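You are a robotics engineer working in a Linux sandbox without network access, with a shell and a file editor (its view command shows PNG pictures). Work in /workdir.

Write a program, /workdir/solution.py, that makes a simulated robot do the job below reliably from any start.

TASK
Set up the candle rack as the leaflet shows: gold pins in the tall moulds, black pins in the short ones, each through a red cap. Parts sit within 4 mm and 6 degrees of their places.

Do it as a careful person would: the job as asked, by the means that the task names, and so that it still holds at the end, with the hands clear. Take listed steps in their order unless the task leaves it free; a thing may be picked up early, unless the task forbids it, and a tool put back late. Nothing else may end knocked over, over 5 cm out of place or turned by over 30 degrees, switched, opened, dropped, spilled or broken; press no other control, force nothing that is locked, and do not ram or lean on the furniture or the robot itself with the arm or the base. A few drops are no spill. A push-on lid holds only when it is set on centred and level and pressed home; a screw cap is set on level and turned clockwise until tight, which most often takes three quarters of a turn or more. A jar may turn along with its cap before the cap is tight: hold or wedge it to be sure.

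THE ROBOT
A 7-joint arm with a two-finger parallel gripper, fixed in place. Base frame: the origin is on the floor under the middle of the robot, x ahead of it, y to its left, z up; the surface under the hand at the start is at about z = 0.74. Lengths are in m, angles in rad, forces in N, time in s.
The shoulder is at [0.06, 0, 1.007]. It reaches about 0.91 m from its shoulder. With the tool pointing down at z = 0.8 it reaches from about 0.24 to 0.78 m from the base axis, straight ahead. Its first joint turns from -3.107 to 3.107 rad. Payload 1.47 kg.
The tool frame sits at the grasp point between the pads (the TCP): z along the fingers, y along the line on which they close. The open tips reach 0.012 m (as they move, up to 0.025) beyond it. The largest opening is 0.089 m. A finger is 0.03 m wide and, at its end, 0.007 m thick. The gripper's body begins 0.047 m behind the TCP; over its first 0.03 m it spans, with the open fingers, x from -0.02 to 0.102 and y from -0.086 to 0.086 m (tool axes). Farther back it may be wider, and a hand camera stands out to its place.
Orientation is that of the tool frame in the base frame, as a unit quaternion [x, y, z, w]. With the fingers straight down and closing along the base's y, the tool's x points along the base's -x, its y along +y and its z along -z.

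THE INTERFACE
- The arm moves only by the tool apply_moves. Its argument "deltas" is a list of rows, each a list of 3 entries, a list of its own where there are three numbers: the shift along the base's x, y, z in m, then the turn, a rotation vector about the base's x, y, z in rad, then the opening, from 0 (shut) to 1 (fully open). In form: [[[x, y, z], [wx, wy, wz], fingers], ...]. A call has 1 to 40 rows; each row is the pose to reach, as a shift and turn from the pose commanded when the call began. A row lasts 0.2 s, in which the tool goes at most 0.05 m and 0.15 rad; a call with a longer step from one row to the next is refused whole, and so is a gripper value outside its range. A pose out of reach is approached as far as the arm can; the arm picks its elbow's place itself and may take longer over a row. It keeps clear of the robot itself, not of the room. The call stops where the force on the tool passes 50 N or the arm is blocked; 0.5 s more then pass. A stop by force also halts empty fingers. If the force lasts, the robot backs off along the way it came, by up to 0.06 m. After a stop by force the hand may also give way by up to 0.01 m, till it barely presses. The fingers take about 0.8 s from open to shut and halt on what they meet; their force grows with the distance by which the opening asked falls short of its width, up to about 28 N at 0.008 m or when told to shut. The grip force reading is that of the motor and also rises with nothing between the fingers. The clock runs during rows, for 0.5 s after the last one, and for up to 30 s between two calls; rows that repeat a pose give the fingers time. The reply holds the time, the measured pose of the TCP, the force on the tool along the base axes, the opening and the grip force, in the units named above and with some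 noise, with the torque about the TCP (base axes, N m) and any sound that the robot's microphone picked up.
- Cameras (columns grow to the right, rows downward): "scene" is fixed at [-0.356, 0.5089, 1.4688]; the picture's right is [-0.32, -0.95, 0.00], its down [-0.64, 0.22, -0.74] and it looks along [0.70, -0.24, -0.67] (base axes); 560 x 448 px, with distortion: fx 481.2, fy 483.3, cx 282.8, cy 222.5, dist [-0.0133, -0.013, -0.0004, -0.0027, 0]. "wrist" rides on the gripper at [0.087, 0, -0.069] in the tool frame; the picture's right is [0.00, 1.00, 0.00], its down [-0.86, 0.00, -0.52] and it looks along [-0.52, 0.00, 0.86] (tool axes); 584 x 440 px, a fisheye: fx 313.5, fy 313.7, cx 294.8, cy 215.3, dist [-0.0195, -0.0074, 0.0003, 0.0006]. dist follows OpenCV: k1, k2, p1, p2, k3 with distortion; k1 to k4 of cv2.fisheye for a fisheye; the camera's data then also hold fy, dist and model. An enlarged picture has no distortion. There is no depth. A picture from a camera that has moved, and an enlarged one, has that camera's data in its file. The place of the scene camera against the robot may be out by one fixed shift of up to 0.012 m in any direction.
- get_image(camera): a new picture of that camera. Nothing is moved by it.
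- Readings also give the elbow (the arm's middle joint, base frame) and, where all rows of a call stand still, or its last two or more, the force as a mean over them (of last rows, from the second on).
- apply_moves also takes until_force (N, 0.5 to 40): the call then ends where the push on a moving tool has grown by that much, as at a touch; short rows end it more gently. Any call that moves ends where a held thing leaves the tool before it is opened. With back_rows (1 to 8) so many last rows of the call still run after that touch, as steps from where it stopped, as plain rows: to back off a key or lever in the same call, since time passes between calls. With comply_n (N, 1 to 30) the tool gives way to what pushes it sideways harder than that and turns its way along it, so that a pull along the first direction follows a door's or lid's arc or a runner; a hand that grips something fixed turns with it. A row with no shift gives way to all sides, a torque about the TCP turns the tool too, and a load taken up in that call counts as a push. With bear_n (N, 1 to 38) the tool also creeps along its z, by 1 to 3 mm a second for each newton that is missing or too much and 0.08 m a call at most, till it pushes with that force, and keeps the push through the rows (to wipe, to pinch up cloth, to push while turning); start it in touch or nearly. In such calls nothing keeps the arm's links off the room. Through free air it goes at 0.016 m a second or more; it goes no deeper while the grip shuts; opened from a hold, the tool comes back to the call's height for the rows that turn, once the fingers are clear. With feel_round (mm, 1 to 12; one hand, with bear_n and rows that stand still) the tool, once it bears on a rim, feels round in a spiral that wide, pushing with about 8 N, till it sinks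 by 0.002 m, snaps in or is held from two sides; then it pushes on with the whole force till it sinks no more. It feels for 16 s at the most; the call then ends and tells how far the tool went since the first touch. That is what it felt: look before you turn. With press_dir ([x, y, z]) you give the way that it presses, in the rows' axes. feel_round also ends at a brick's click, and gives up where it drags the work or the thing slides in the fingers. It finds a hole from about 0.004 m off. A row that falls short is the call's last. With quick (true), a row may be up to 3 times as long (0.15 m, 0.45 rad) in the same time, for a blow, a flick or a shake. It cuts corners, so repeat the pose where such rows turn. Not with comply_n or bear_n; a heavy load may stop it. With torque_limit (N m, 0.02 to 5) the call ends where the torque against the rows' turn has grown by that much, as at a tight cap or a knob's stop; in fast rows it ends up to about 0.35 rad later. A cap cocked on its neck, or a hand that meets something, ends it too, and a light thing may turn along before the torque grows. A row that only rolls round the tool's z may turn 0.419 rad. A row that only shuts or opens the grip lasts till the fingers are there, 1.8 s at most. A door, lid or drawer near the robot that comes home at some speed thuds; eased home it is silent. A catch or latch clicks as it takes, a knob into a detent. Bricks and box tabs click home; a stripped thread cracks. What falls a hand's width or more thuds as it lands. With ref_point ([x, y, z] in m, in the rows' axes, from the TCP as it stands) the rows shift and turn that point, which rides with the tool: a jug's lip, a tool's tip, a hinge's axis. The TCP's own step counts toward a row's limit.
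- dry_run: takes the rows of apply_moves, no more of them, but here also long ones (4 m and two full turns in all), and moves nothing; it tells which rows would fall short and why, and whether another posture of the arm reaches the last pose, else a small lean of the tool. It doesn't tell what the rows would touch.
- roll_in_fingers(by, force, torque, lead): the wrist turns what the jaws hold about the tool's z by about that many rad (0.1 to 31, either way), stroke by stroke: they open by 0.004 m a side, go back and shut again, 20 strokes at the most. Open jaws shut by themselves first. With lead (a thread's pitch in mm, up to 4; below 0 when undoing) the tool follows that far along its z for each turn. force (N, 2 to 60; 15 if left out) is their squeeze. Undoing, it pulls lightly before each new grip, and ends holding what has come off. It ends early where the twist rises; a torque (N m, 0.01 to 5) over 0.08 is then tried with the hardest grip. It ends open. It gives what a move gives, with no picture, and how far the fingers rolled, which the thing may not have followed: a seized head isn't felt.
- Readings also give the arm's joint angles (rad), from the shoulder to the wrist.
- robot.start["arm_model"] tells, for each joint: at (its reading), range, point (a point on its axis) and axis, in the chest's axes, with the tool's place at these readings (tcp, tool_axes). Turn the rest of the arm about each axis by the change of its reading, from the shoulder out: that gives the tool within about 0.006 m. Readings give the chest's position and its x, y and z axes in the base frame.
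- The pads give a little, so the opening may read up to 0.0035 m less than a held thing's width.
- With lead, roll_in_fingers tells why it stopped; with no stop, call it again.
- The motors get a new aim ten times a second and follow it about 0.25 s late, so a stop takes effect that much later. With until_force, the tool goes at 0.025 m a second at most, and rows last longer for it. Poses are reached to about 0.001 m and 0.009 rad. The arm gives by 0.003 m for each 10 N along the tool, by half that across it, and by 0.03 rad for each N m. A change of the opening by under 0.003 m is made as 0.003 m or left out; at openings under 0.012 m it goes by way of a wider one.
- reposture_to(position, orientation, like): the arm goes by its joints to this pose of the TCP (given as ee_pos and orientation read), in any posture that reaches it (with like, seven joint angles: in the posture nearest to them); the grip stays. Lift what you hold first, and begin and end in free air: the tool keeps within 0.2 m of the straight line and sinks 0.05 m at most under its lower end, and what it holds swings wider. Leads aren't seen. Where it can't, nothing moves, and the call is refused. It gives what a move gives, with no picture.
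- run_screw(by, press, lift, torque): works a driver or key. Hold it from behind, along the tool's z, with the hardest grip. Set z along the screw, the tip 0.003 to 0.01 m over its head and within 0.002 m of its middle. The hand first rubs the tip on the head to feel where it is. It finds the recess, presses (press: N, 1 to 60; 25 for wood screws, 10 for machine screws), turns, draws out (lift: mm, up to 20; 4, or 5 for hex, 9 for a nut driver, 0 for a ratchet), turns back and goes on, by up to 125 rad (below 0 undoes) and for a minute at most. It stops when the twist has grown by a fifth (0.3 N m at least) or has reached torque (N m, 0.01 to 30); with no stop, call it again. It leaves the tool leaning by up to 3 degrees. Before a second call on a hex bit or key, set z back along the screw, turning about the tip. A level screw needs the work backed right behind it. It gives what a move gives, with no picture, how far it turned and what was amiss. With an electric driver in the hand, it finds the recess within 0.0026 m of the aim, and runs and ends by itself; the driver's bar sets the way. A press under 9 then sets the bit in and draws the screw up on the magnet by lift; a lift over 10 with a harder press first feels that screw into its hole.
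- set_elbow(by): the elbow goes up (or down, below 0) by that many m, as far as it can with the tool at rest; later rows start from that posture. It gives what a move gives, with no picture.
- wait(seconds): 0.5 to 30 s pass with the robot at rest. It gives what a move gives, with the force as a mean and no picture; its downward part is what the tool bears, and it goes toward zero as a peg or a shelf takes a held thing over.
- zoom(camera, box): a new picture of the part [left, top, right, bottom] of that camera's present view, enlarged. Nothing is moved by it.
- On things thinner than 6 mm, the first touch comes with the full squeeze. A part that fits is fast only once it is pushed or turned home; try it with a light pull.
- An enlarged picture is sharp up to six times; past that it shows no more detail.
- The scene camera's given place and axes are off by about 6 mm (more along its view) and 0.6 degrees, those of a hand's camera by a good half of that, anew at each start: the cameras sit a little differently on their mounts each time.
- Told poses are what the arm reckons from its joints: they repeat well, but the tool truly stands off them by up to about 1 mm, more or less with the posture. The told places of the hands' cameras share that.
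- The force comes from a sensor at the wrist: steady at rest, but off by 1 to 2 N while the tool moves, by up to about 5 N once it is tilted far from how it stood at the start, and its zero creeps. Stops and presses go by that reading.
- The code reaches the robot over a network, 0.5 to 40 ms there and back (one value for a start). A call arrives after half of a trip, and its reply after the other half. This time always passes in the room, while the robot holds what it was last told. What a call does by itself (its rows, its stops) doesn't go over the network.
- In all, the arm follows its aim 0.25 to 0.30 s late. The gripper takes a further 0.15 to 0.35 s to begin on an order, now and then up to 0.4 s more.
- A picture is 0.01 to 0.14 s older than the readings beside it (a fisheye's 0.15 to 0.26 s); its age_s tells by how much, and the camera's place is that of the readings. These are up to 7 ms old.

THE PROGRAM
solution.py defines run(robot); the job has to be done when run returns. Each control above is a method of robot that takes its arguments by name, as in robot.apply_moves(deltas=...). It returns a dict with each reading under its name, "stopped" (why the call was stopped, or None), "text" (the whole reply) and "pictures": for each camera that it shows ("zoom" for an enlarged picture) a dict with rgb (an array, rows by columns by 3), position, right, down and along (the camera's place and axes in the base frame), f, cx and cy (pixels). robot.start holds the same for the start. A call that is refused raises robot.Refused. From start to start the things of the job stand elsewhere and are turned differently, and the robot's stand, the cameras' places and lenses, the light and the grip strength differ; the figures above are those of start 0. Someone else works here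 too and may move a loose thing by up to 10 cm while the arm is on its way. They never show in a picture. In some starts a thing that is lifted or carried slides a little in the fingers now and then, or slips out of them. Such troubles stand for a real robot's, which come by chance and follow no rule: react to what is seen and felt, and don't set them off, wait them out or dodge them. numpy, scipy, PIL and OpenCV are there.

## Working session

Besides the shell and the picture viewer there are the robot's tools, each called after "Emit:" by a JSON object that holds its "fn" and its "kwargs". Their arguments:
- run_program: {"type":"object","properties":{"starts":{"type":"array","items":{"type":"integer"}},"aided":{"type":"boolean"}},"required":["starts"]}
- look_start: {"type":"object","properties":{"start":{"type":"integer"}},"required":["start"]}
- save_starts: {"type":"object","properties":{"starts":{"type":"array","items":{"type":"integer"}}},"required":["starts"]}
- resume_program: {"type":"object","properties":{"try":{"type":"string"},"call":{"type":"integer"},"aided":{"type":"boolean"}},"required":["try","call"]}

Start 0 reads:
t: 0.0
ee_pos: [0.3427, 0.1386, 1.0105]
orientation: [0.0, 1.0, 0.0, -0.001]
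force: [0.0, 0.0, 0.0]
wrist_torque: [0.0, 0.0, 0.0]
width: 0.0888
finger_force: 0.1
joint angles: [1.033, -0.635, -0.457, 2.417, -0.274, 1.319, -2.416]
elbow: [0.0101, -0.129, 1.271]
chest position: [-0.0001, 0.0001, 1.0071]
chest axes: [[1.0, -0.0002, 0.0], [0.0002, 1.0, 0.0], [0.0, 0.0, 1.0]]
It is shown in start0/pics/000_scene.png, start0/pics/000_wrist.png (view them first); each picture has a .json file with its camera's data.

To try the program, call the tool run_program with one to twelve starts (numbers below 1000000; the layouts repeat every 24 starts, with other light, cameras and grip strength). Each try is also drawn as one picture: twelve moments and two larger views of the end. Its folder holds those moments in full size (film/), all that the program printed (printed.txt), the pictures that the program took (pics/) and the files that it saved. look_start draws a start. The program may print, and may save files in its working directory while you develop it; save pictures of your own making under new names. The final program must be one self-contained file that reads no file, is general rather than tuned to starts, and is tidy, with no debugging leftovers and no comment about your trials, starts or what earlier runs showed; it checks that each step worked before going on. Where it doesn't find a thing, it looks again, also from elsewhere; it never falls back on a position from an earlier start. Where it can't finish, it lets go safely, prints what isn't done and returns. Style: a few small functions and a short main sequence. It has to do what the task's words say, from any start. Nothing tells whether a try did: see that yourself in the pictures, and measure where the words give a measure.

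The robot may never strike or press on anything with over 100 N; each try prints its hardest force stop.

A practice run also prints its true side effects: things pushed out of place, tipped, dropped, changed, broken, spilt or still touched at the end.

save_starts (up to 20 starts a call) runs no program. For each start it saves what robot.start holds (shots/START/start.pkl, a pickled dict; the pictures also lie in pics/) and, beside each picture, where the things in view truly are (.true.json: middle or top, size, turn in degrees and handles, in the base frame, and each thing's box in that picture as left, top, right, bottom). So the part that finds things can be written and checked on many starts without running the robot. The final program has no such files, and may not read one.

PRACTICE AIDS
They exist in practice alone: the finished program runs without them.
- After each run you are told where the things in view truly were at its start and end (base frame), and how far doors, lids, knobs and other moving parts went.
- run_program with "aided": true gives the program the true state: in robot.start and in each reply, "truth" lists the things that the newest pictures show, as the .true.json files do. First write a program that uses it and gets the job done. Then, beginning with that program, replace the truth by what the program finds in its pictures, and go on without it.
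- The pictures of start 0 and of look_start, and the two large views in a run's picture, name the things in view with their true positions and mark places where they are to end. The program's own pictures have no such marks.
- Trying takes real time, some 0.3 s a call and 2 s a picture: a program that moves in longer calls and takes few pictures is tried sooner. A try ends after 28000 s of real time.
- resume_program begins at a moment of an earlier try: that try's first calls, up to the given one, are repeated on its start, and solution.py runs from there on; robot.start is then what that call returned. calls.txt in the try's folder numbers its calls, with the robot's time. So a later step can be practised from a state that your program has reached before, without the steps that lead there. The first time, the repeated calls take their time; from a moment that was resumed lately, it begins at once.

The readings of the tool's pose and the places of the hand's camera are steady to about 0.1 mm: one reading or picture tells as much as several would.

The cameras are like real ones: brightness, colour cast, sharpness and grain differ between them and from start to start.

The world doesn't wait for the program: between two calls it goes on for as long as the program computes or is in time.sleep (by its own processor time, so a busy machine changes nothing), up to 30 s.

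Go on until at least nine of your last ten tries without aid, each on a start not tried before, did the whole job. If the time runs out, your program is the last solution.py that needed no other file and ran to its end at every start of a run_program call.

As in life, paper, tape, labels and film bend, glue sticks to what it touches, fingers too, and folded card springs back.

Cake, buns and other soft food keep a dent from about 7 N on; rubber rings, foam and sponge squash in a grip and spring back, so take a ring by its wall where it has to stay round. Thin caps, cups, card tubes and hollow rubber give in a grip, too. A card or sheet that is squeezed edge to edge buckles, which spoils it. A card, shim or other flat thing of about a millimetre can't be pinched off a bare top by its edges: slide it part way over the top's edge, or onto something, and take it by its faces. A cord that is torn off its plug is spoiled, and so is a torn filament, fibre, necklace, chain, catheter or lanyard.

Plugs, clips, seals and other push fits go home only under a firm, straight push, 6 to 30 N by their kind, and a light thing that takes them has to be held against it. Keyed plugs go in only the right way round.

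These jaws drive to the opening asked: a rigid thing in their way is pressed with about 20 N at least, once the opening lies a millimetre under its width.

```bash
cd /workdir; ls -laR . | head -50; cat start0/pics/*.json
```

```text
.:
total 16
drwxr-xr-x  4 agent agent 4096 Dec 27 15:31 .
drwxr-xr-x 22 root  root  4096 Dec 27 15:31 ..
drwxr-xr-x  2 agent agent 4096 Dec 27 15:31 pics
drwxr-xr-x  3 agent agent 4096 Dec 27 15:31 start0

./pics:
total 8
drwxr-xr-x 2 agent agent 4096 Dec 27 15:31 .
drwxr-xr-x 4 agent agent 4096 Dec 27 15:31 ..

./start0:
total 12
drwxr-xr-x 3 agent agent 4096 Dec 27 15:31 .
drwxr-xr-x 4 agent agent 4096 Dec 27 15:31 ..
drwxr-xr-x 2 agent agent 4096 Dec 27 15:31 pics

./start0/pics:
total 780
drwxr-xr-x 2 agent agent   4096 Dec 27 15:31 .
drwxr-xr-x 3 agent agent   4096 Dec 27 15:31 ..
-rw-r--r-- 1 agent agent    279 Jan  1  1970 000_scene.json
-rw-r--r-- 1 agent agent 395042 Jan  1  1970 000_scene.png
-rw-r--r-- 1 agent agent    269 Jan  1  1970 000_wrist.json
-rw-r--r-- 1 agent agent 383755 Jan  1  1970 000_wrist.png
{"position": [-0.356, 0.5089, 1.4688], "right": [-0.3208, -0.9472, 0.0], "down": [-0.6375, 0.2159, -0.7396], "along": [0.7005, -0.2372, -0.6731], "f": 481.2, "cx": 282.8, "cy": 222.5, "fy": 483.3, "dist": [-0.0133, -0.013, -0.0004, -0.0027, 0], "model": "radial", "age_s": 0.106}{"position": [0.2562, 0.1392, 1.0791], "right": [0.0007, 1.0, 0.0004], "down": [0.8571, -0.0009, 0.5152], "along": [0.5152, 0.0, -0.8571], "f": 313.5, "cx": 294.8, "cy": 215.3, "fy": 313.7, "dist": [-0.0195, -0.0074, 0.0003, 0.0006], "model": "fisheye", "age_s": 0.253}
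```

View /workdir/start0/pics/000_scene.png

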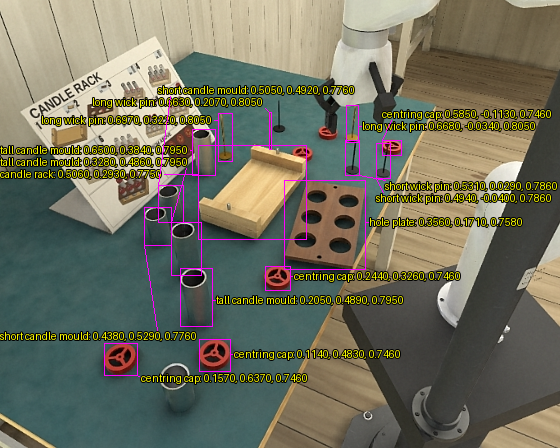

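View /workdir/start0/pics/000_wrist.png

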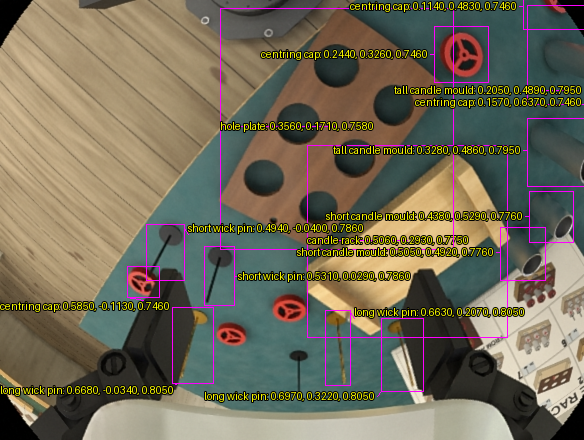

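Emit:
{"fn": "save_starts", "kwargs": {"starts": [0,1,2,3,4,5,6,7,8,9,10,11]}}

```text
shots/0: start.pkl, pics/000_scene.true.json, pics/000_wrist.true.json
shots/1: start.pkl, pics/000_scene.true.json, pics/000_wrist.true.json
shots/2: start.pkl, pics/000_scene.true.json, pics/000_wrist.true.json
shots/3: start.pkl, pics/000_scene.true.json, pics/000_wrist.true.json
shots/4: start.pkl, pics/000_scene.true.json, pics/000_wrist.true.json
shots/5: start.pkl, pics/000_scene.true.json, pics/000_wrist.true.json
shots/6: start.pkl, pics/000_scene.true.json, pics/000_wrist.true.json
shots/7: start.pkl, pics/000_scene.true.json, pics/000_wrist.true.json
shots/8: start.pkl, pics/000_scene.true.json, pics/000_wrist.true.json
shots/9: start.pkl, pics/000_scene.true.json, pics/000_wrist.true.json
shots/10: start.pkl, pics/000_scene.true.json, pics/000_wrist.true.json
shots/11: start.pkl, pics/000_scene.true.json, pics/000_wrist.true.json
```

Emit:
{"fn": "look_start", "kwargs": {"start": 1}}

```text
t: 0.0
ee_pos: [0.4615, 0.0352, 1.0045]
orientation: [0.001, 1.0, 0.0, 0.0]
force: [0.0, 0.0, 0.0]
wrist_torque: [0.0, 0.0, 0.0]
width: 0.0888
finger_force: 0.0
joint angles: [1.552, -0.799, -1.108, 2.136, -0.702, 1.468, -2.452]
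elbow: [0.1032, -0.1952, 1.228]
chest position: [-0.0, 0.0, 1.007]
chest axes: [[1.0, -0.0002, 0.0], [0.0002, 1.0, 0.0], [0.0, 0.0, 1.0]]
pictures: runs/002_start1/pics/000_scene.png, runs/002_start1/pics/000_wrist.png
```

```bash
cd /workdir; ls shots/0 shots/0/pics; python3 -c "
import json,pickle
for c in ['scene','wrist']:
    d=json.load(open(f'shots/0/pics/000_{c}.true.json'))
    print(type(d))
    for x in (d if isinstance(d,list) else d.items()): print(x)
s=pickle.load(open('shots/0/start.pkl','rb'))
for k,v in s.items():
    if k!='pictures': print(k,v)
    else:
        for c,p in v.items(): print(c,{a:(b if a!='rgb' else b.shape) for a,b in p.items()})
"; nproc; free -g; python3 -c "import cv2,scipy,numpy;print(cv2.__version__,scipy.__version__,numpy.__version__)"; pip list 2>/dev/null
```

```text
shots/0:
pics
start.pkl

shots/0/pics:
000_scene.json
000_scene.png
000_scene.true.json
000_wrist.json
000_wrist.png
000_wrist.true.json
<class 'dict'>
('time_s', 0.0)
('things', [{'name': 'candle rack', 'centre': [0.506, 0.293, 0.775], 'size': [0.256, 0.144, 0.071], 'yaw': -45.0, 'tilt': 0, 'foot_top_z': [0.74, 0.811], 'box': [198, 145, 306, 239]}, {'name': 'hole plate', 'centre': [0.356, 0.171, 0.758], 'size': [0.256, 0.14, 0.009], 'yaw': -31.0, 'tilt': 0, 'foot_top_z': [0.754, 0.763], 'box': [284, 180, 365, 269]}, {'name': 'tall candle mould', 'centre': [0.205, 0.489, 0.795], 'size': [0.044, 0.044, 0.11], 'yaw': -135.0, 'tilt': 0, 'foot_top_z': [0.74, 0.85], 'box': [180, 268, 212, 326]}, {'name': 'long wick pin', 'centre': [0.663, 0.207, 0.805], 'size': [0.036, 0.036, 0.13], 'yaw': -157.0, 'tilt': 0, 'foot_top_z': [0.74, 0.87], 'box': [269, 112, 271, 149]}, {'name': 'centring cap', 'centre': [0.114, 0.483, 0.746], 'size': [0.052, 0.052, 0.013], 'yaw': -147.0, 'tilt':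 0, 'foot_top_z': [0.74, 0.753], 'box': [199, 339, 230, 371]}, {'name': 'tall candle mould', 'centre': [0.65, 0.384, 0.795], 'size': [0.044, 0.044, 0.11], 'yaw': -141.0, 'tilt': 0, 'foot_top_z': [0.74, 0.85], 'box': [192, 129, 215, 175]}, {'name': 'long wick pin', 'centre': [0.697, 0.322, 0.805], 'size': [0.036, 0.036, 0.13], 'yaw': 81.0, 'tilt': 0, 'foot_top_z': [0.74, 0.87], 'box': [218, 113, 232, 161]}, {'name': 'centring cap', 'centre': [0.157, 0.637, 0.746], 'size': [0.052, 0.052, 0.013], 'yaw': -41.0, 'tilt': 0, 'foot_top_z': [0.74, 0.753], 'box': [104, 343, 137, 375]}, {'name': 'tall candle mould', 'centre': [0.328, 0.486, 0.795], 'size': [0.044, 0.044, 0.11], 'yaw': -162.0, 'tilt': 0, 'foot_top_z': [0.74, 0.85], 'box': [171, 222, 201, 275]}, {'name': 'long wick pin', 'centre': [0.668, -0.034, 0.805], 'size': [0.036, 0.036, 0.13], 'yaw': -139.0, 'tilt': 0, 'foot_top_z': [0.74, 0.87], 'box': [346, 105, 358, 142]}, {'name': 'centring cap', 'centre': [0.244, 0.326, 0.746], 'size': [0.052, 0.052, 0.013], 'yaw': -32.0, 'tilt': 0, 'foot_top_z': [0.74, 0.753], 'box': [265, 266, 290, 290]}, {'name': 'short candle mould', 'centre': [0.505, 0.492, 0.776], 'size': [0.044, 0.044, 0.072], 'yaw': -160.0, 'tilt': 0, 'foot_top_z': [0.74, 0.812], 'box': [158, 185, 183, 222]}, {'name': 'short wick pin', 'centre': [0.531, 0.029, 0.786], 'size': [0.036, 0.036, 0.092], 'yaw': -147.0, 'tilt': 0, 'foot_top_z': [0.74, 0.832], 'box': [345, 140, 359, 175]}, {'name': 'centring cap', 'centre': [0.585, -0.113, 0.746], 'size': [0.052, 0.052, 0.013], 'yaw': 111.0, 'tilt': 0, 'foot_top_z': [0.74, 0.753], 'box': [382, 140, 401, 155]}, {'name': 'short candle mould', 'centre': [0.438, 0.529, 0.776], 'size': [0.044, 0.044, 0.072], 'yaw': -65.0, 'tilt': 0, 'foot_top_z': [0.74, 0.812], 'box': [144, 207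, 171, 245]}, {'name': 'short wick pin', 'centre': [0.494, -0.04, 0.786], 'size': [0.036, 0.036, 0.092], 'yaw': -10.0, 'tilt': 0, 'foot_top_z': [0.74, 0.832], 'box': [376, 143, 390, 178]}])
<class 'dict'>
('time_s', 0.0)
('things', [{'name': 'candle rack', 'centre': [0.506, 0.293, 0.775], 'size': [0.256, 0.144, 0.071], 'yaw': -45.0, 'tilt': 0, 'foot_top_z': [0.74, 0.811], 'box': [307, 145, 507, 337]}, {'name': 'hole plate', 'centre': [0.356, 0.171, 0.758], 'size': [0.256, 0.14, 0.009], 'yaw': -31.0, 'tilt': 0, 'foot_top_z': [0.754, 0.763], 'box': [220, 8, 453, 249]}, {'name': 'tall candle mould', 'centre': [0.205, 0.489, 0.795], 'size': [0.044, 0.044, 0.11], 'yaw': -135.0, 'tilt': 0, 'foot_top_z': [0.74, 0.85], 'box': [527, 5, 625, 104]}, {'name': 'long wick pin', 'centre': [0.663, 0.207, 0.805], 'size': [0.036, 0.036, 0.13], 'yaw': -157.0, 'tilt': 0, 'foot_top_z': [0.74, 0.87], 'box': [325, 310, 350, 385]}, {'name': 'centring cap', 'centre': [0.114, 0.483, 0.746], 'size': [0.052, 0.052, 0.013], 'yaw': -147.0, 'tilt': 0, 'foot_top_z': [0.74, 0.753], 'box': [523, -40, 584, 29]}, {'name': 'tall candle mould', 'centre': [0.65, 0.384, 0.795], 'size': [0.044, 0.044, 0.11], 'yaw': -141.0, 'tilt': 0, 'foot_top_z': [0.74, 0.85]}, {'name': 'long wick pin', 'centre': [0.697, 0.322, 0.805], 'size': [0.036, 0.036, 0.13], 'yaw': 81.0, 'tilt': 0, 'foot_top_z': [0.74, 0.87], 'box': [381, 318, 423, 391]}, {'name': 'centring cap', 'centre': [0.157, 0.637, 0.746], 'size': [0.052, 0.052, 0.013], 'yaw': -41.0, 'tilt': 0, 'foot_top_z': [0.74, 0.753], 'box': [592, 29, 612, 58]}, {'name': 'tall candle mould', 'centre': [0.328, 0.486, 0.795], 'size': [0.044, 0.044, 0.11], 'yaw': -162.0, 'tilt': 0, 'foot_top_z': [0.74, 0.85], 'box': [527, 118, 602, 186]}, {'name': 'long wick pin', 'centre': [0.668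, -0.034, 0.805], 'size': [0.036, 0.036, 0.13], 'yaw': -139.0, 'tilt': 0, 'foot_top_z': [0.74, 0.87], 'box': [172, 307, 213, 383]}, {'name': 'centring cap', 'centre': [0.244, 0.326, 0.746], 'size': [0.052, 0.052, 0.013], 'yaw': -32.0, 'tilt': 0, 'foot_top_z': [0.74, 0.753], 'box': [434, 26, 488, 82]}, {'name': 'short candle mould', 'centre': [0.505, 0.492, 0.776], 'size': [0.044, 0.044, 0.072], 'yaw': -160.0, 'tilt': 0, 'foot_top_z': [0.74, 0.812], 'box': [500, 227, 545, 280]}, {'name': 'short wick pin', 'centre': [0.531, 0.029, 0.786], 'size': [0.036, 0.036, 0.092], 'yaw': -147.0, 'tilt': 0, 'foot_top_z': [0.74, 0.832], 'box': [204, 246, 234, 305]}, {'name': 'centring cap', 'centre': [0.585, -0.113, 0.746], 'size': [0.052, 0.052, 0.013], 'yaw': 111.0, 'tilt': 0, 'foot_top_z': [0.74, 0.753], 'box': [127, 266, 159, 297]}, {'name': 'short candle mould', 'centre': [0.438, 0.529, 0.776], 'size': [0.044, 0.044, 0.072], 'yaw': -65.0, 'tilt': 0, 'foot_top_z': [0.74, 0.812], 'box': [529, 191, 573, 242]}, {'name': 'short wick pin', 'centre': [0.494, -0.04, 0.786], 'size': [0.036, 0.036, 0.092], 'yaw': -10.0, 'tilt': 0, 'foot_top_z': [0.74, 0.832], 'box': [146, 224, 184, 280]}])
stopped None
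text t: 0.0
ee_pos: [0.3427, 0.1386, 1.0105]
orientation: [0.0, 1.0, 0.0, -0.001]
force: [0.0, 0.0, 0.0]
wrist_torque: [0.0, 0.0, 0.0]
width: 0.0888
finger_force: 0.1
joint angles: [1.033, -0.635, -0.457, 2.417, -0.274, 1.319, -2.416]
elbow: [0.0101, -0.129, 1.271]
chest position: [-0.0001, 0.0001, 1.0071]
chest axes: [[1.0, -0.0002, 0.0], [0.0002, 1.0, 0.0], [0.0, 0.0, 1.0]]
t 0.0
ee_pos [0.3427, 0.1386, 1.0105]
orientation [0.0, 1.0, 0.0, -0.001]
force [0.0, 0.0, 0.0]
wrist_torque [0.0, 0.0, 0.0]
width 0.0888
finger_force 0.1
joint angles [1.033, -0.635, -0.457, 2.417, -0.274, 1.319, -2.416]
elbow [0.0101, -0.129, 1.271]
chest position [-0.0001, 0.0001, 1.0071]
chest axes [[1.0, -0.0002, 0.0], [0.0002, 1.0, 0.0], [0.0, 0.0, 1.0]]
scene {'position': array([-0.356 ,  0.5089,  1.4688]), 'right': array([-0.3208, -0.9472,  0.    ]), 'down': array([-0.6375,  0.2159, -0.7396]), 'along': array([ 0.7005, -0.2372, -0.6731]), 'f': 481.2, 'cx': 282.8, 'cy': 222.5, 'fy': 483.3, 'dist': array([-0.0133, -0.013 , -0.0004, -0.0027,  0.    ]), 'model': 'radial', 'age_s': 0.106, 'rgb': (448, 560, 3)}
wrist {'position': array([0.2562, 0.1392, 1.0791]), 'right': array([7.e-04, 1.e+00, 4.e-04]), 'down': array([ 0.8571, -0.0009,  0.5152]), 'along': array([ 0.5152,  0.    , -0.8571]), 'f': 313.5, 'cx': 294.8, 'cy': 215.3, 'fy': 313.7, 'dist': array([-0.0195, -0.0074,  0.0003,  0.0006]), 'model': 'fisheye', 'age_s': 0.253, 'rgb': (440, 584, 3)}
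arm_model {'at': [1.03254, -0.63513, -0.45658, 2.41711, -0.27314, 1.31912, -2.41536], 'range': [[-3.05433, 3.05433], [-2.02458, 2.05949], [-3.05433, 3.05433], [-0.05236, 3.15905], [-3.05433, 3.05433], [-1.65806, 3.10669], [-3.05433, 3.05433]], 'point': [[0.06, 0.0, 0.0], [0.06, 0.0, 0.0], [-0.0291, -0.1493, 0.2359], [0.0102, -0.1286, 0.2638], [0.2861, 0.0883, 0.2505], [0.2861, 0.0883, 0.2505], [0.3428, 0.1387, 0.1534]], 'axis': [[0.0, 0.0, 1.0], [-0.8586, 0.5127, 0.0], [-0.3042, -0.5094, 0.805], [-0.5887, 0.7649, 0.2616], [0.7242, 0.6428, -0.2498], [-0.6638, 0.7479, 0.0003], [-0.0009, -0.0004, -1.0]], 'slides': [False, False, False, False, False, False, False], 'tcp': [0.3427, 0.1387, 0.0036], 'tool_axes': [[-1.0, 0.0003, 0.0009], [0.0003, 1.0, -0.0004], [-0.0009, -0.0004, -1.0]]}
2
               total        used        free      shared  buff/cache   available
Mem:               3           0           3           0           0           3
Swap:              0           0           0
4.12.0 1.16.1 2.3.5
```

View /workdir/runs/002_start1/pics/000_scene.png

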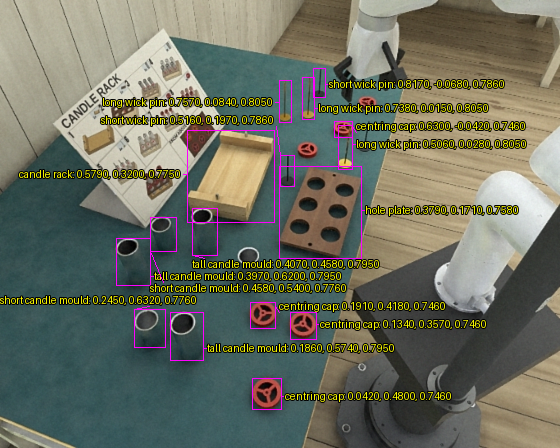

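```bash
cd /workdir; cat > mont.py <<'E'
import sys,cv2,numpy as np
def mont(files,out,cols=3,scale=1.0):
    ims=[cv2.imread(f) if isinstance(f,str) else f for f in files]
    ims=[cv2.resize(i,None,fx=scale,fy=scale,interpolation=cv2.INTER_AREA if scale<1 else cv2.INTER_CUBIC) for i in ims]
    h=max(i.shape[0] for i in ims); w=max(i.shape[1] for i in ims)
    rows=(len(ims)+cols-1)//cols
    M=np.zeros((rows*h,cols*w,3),np.uint8)
    for k,i in enumerate(ims):
        r,c=divmod(k,cols); M[r*h:r*h+i.shape[0],c*w:c*w+i.shape[1]]=i
    cv2.imwrite(out,M)
if __name__=='__main__':
    mont(sys.argv[4:],sys.argv[1],int(sys.argv[2]),float(sys.argv[3]))
E
python3 mont.py m.png 3 1 shots/{0,1,2,3,4,5}/pics/000_scene.png; python3 mont.py m2.png 3 1 shots/{6,7,8,9,10,11}/pics/000_scene.png
cat > solution.py <<'E'
def run(robot):
    r=robot.zoom(camera='scene',box=[20,30,220,240]); print(r['text'])
    print({a:(b if a!='rgb' else b.shape) for a,b in r['pictures']['zoom'].items()})
    robot.zoom(camera='scene',box=[30,80,130,170])
    robot.zoom(camera='scene',box=[100,40,200,130])
    robot.zoom(camera='scene',box=[80,130,180,230])
    robot.zoom(camera='scene',box=[190,130,380,280])
    r=robot.zoom(camera='wrist',box=[200,0,520,340]); print(r['text'])
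    print({a:(b if a!='rgb' else b.shape) for a,b in r['pictures']['zoom'].items()})
E
```

```text
(no output)
```

View /workdir/m.png

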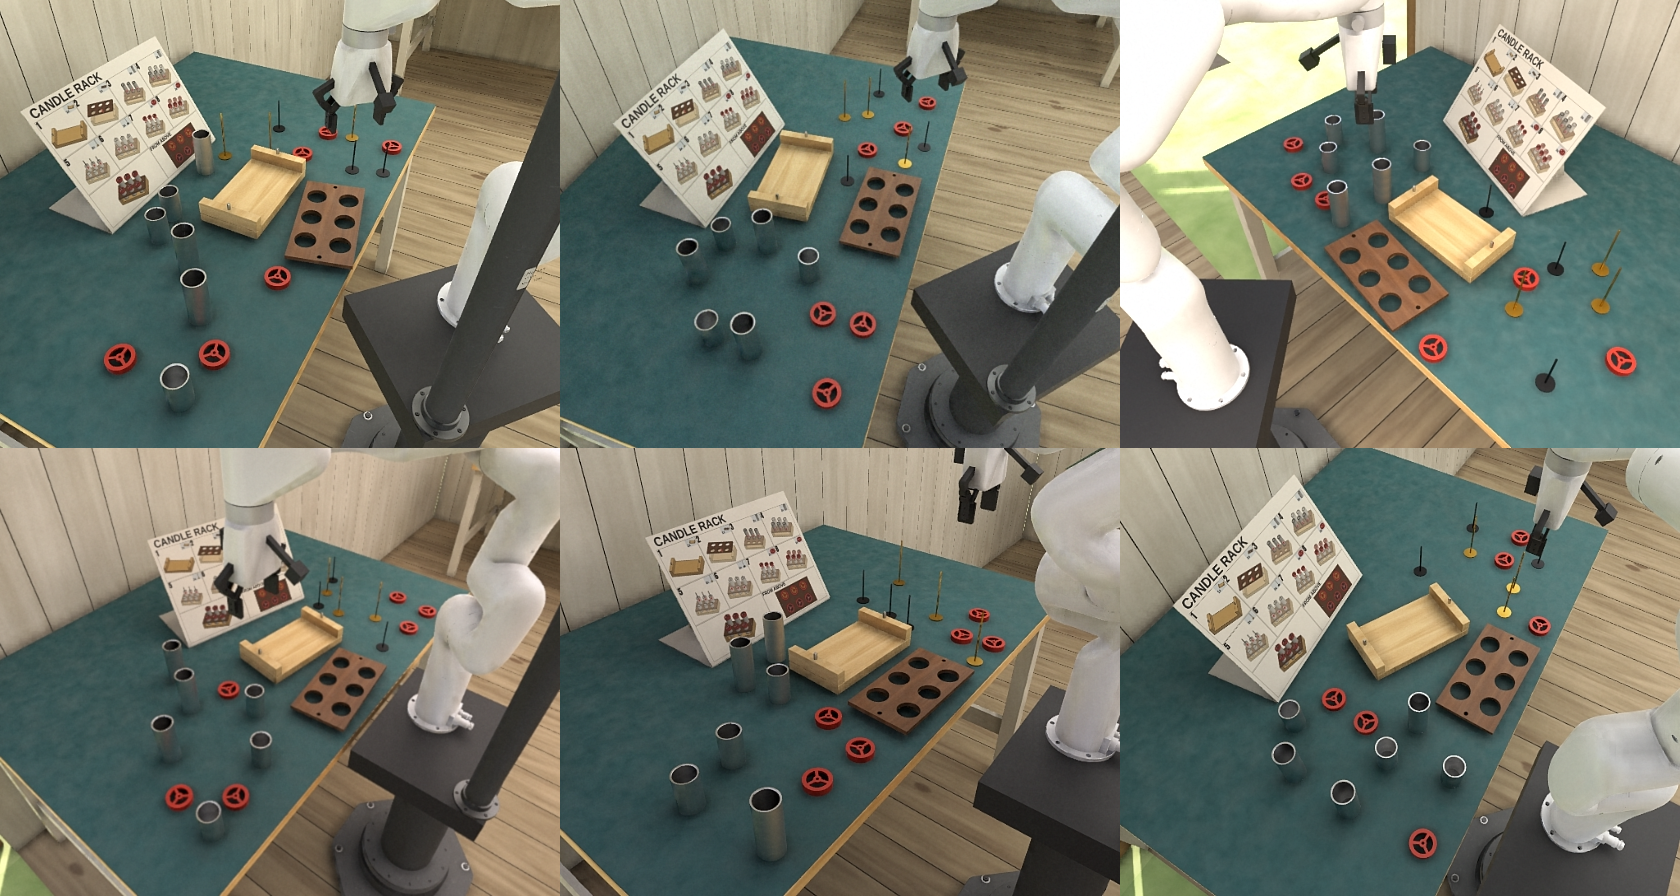

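View /workdir/m2.png

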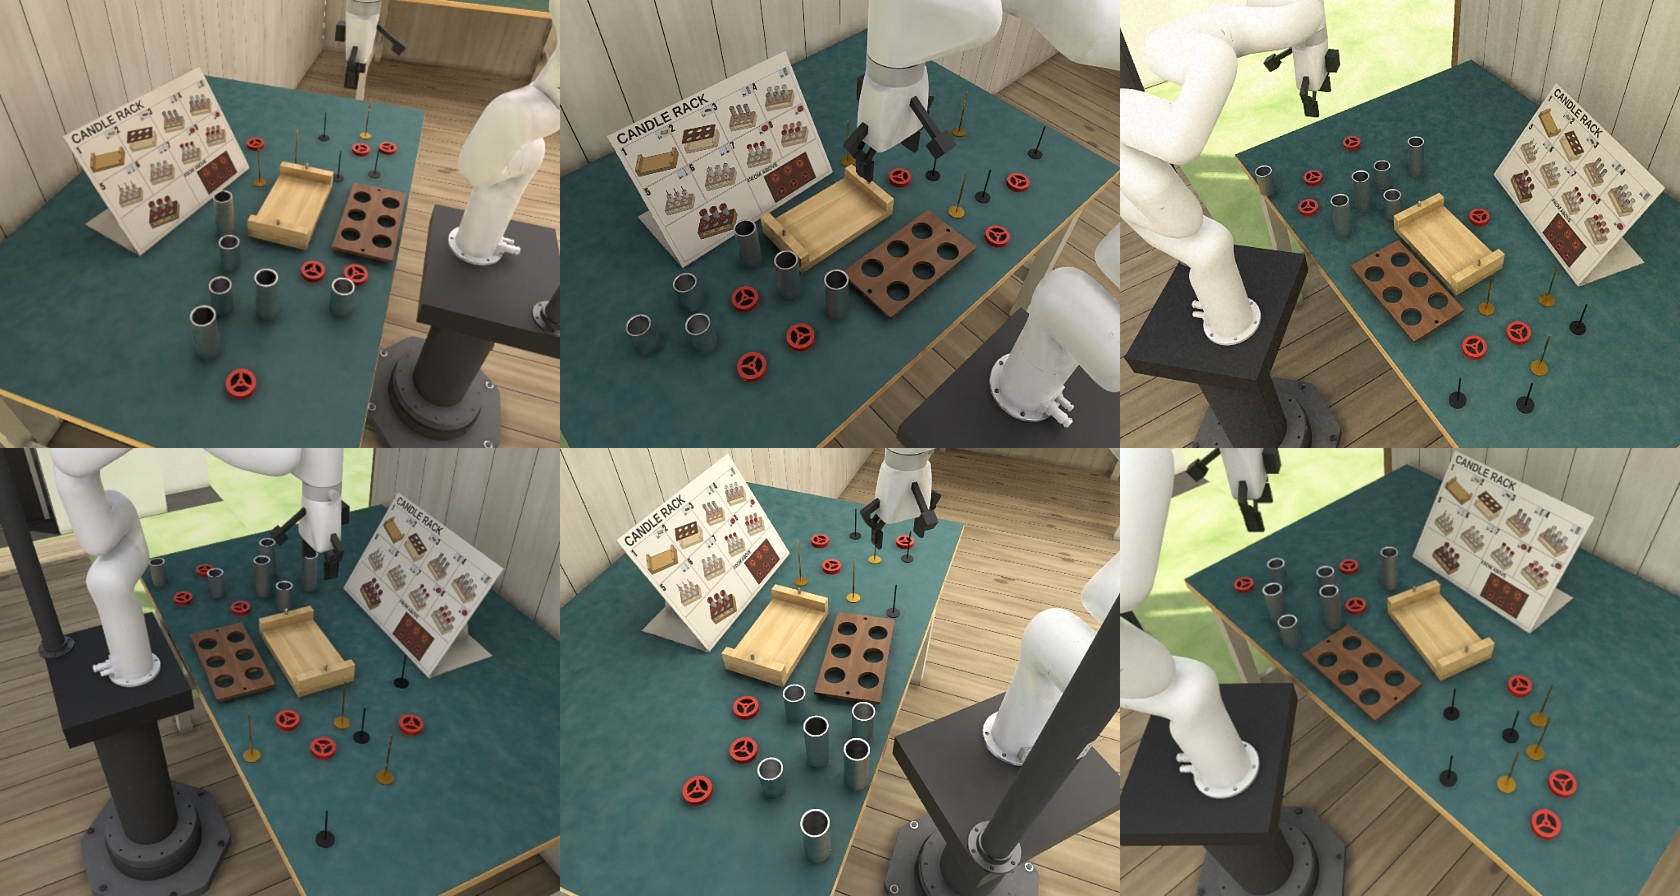

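Emit:
{"fn": "run_program", "kwargs": {"starts": [0], "aided": true}}

```text
start 0: the program ran to its end; ended at 0 s after 6 calls; force stops 0; side effects: none; picture: runs/003_start0/film.png
truly, at the start (base frame, m): candle rack middle [0.506, 0.293, 0.775], turned -45.0 degrees; hole plate middle [0.356, 0.171, 0.758], turned -31.0 degrees; tall candle mould middle [0.205, 0.489, 0.795], turned -135.0 degrees; long wick pin middle [0.663, 0.207, 0.805], turned -157.0 degrees; centring cap middle [0.114, 0.483, 0.746], turned -147.0 degrees; tall candle mould middle [0.65, 0.384, 0.795], turned -141.0 degrees; long wick pin middle [0.697, 0.322, 0.805], turned 81.0 degrees; centring cap middle [0.157, 0.637, 0.746], turned -41.0 degrees; tall candle mould middle [0.328, 0.486, 0.795], turned -162.0 degrees; long wick pin middle [0.668, -0.034, 0.805], turned -139.0 degrees; centring cap middle [0.244, 0.326, 0.746], turned -32.0 degrees; short candle mould middle [0.505, 0.492, 0.776], turned -160.0 degrees; short wick pin middle [0.531, 0.029, 0.786], turned -147.0 degrees; centring cap middle [0.585, -0.113, 0.746], turned 111.0 degrees; short candle mould middle [0.438, 0.529, 0.776], turned -65.0 degrees; short wick pin middle [0.494, -0.04, 0.786], turned -10.0 degrees
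truly, at the end (base frame, m): candle rack middle [0.506, 0.293, 0.775], turned -45.0 degrees; hole plate middle [0.356, 0.171, 0.758], turned -31.0 degrees; tall candle mould middle [0.205, 0.489, 0.795], turned -135.0 degrees; long wick pin middle [0.663, 0.207, 0.805], turned -157.0 degrees; centring cap middle [0.114, 0.483, 0.746], turned -147.0 degrees; tall candle mould middle [0.65, 0.384, 0.795], turned -141.0 degrees; long wick pin middle [0.697, 0.322, 0.805], turned 81.0 degrees; centring cap middle [0.157, 0.637, 0.746], turned -41.0 degrees; tall candle mould middle [0.328, 0.486, 0.795], turned -162.0 degrees; long wick pin middle [0.668, -0.034, 0.805], turned -139.0 degrees; centring cap middle [0.244, 0.326, 0.746], turned -32.0 degrees; short candle mould middle [0.505, 0.492, 0.776], turned -160.0 degrees; short wick pin middle [0.531, 0.029, 0.786], turned -147.0 degrees; centring cap middle [0.585, -0.113, 0.746], turned 111.0 degrees; short candle mould middle [0.438, 0.529, 0.776], turned -65.0 degrees; short wick pin middle [0.494, -0.04, 0.786], turned -10.0 degrees
2.12 times; it has an f, cx and cy of its own
{'position': array([-0.356 ,  0.5089,  1.4688]), 'right': array([-0.3208, -0.9472,  0.    ]), 'down': array([-0.6375,  0.2159, -0.7396]), 'along': array([ 0.7005, -0.2372, -0.6731]), 'f': 1020.2, 'cx': 612.4, 'cy': 408.3, 'age_s': 0.103, 'rgb': (445, 560, 3)}
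1.12 times; it has an f, cx and cy of its own
{'position': array([0.2562, 0.1392, 1.0791]), 'right': array([1.e-03, 1.e+00, 6.e-04]), 'down': array([ 0.857 , -0.0012,  0.5153]), 'along': array([ 0.5153,  0.    , -0.857 ]), 'f': 351.2, 'cx': 151.8, 'cy': 396.0, 'age_s': 0.242, 'rgb': (584, 584, 3)}
```

```bash
cd /workdir; ls runs/003_start0 runs/003_start0/pics; cat runs/003_start0/calls.txt; python3 mont.py m.png 3 1.1 runs/003_start0/pics/*zoom*.png
```

```text
runs/003_start0:
calls.txt
film
film.png
pics
printed.txt
solution.py

runs/003_start0/pics:
000_scene.json
000_scene.png
000_wrist.json
000_wrist.png
001_zoom.json
001_zoom.png
002_zoom.json
002_zoom.png
003_zoom.json
003_zoom.png
004_zoom.json
004_zoom.png
005_zoom.json
005_zoom.png
006_zoom.json
006_zoom.png
1 0.0 s zoom
2 0.1 s zoom
3 0.1 s zoom
4 0.1 s zoom
5 0.2 s zoom
6 0.2 s zoom
```

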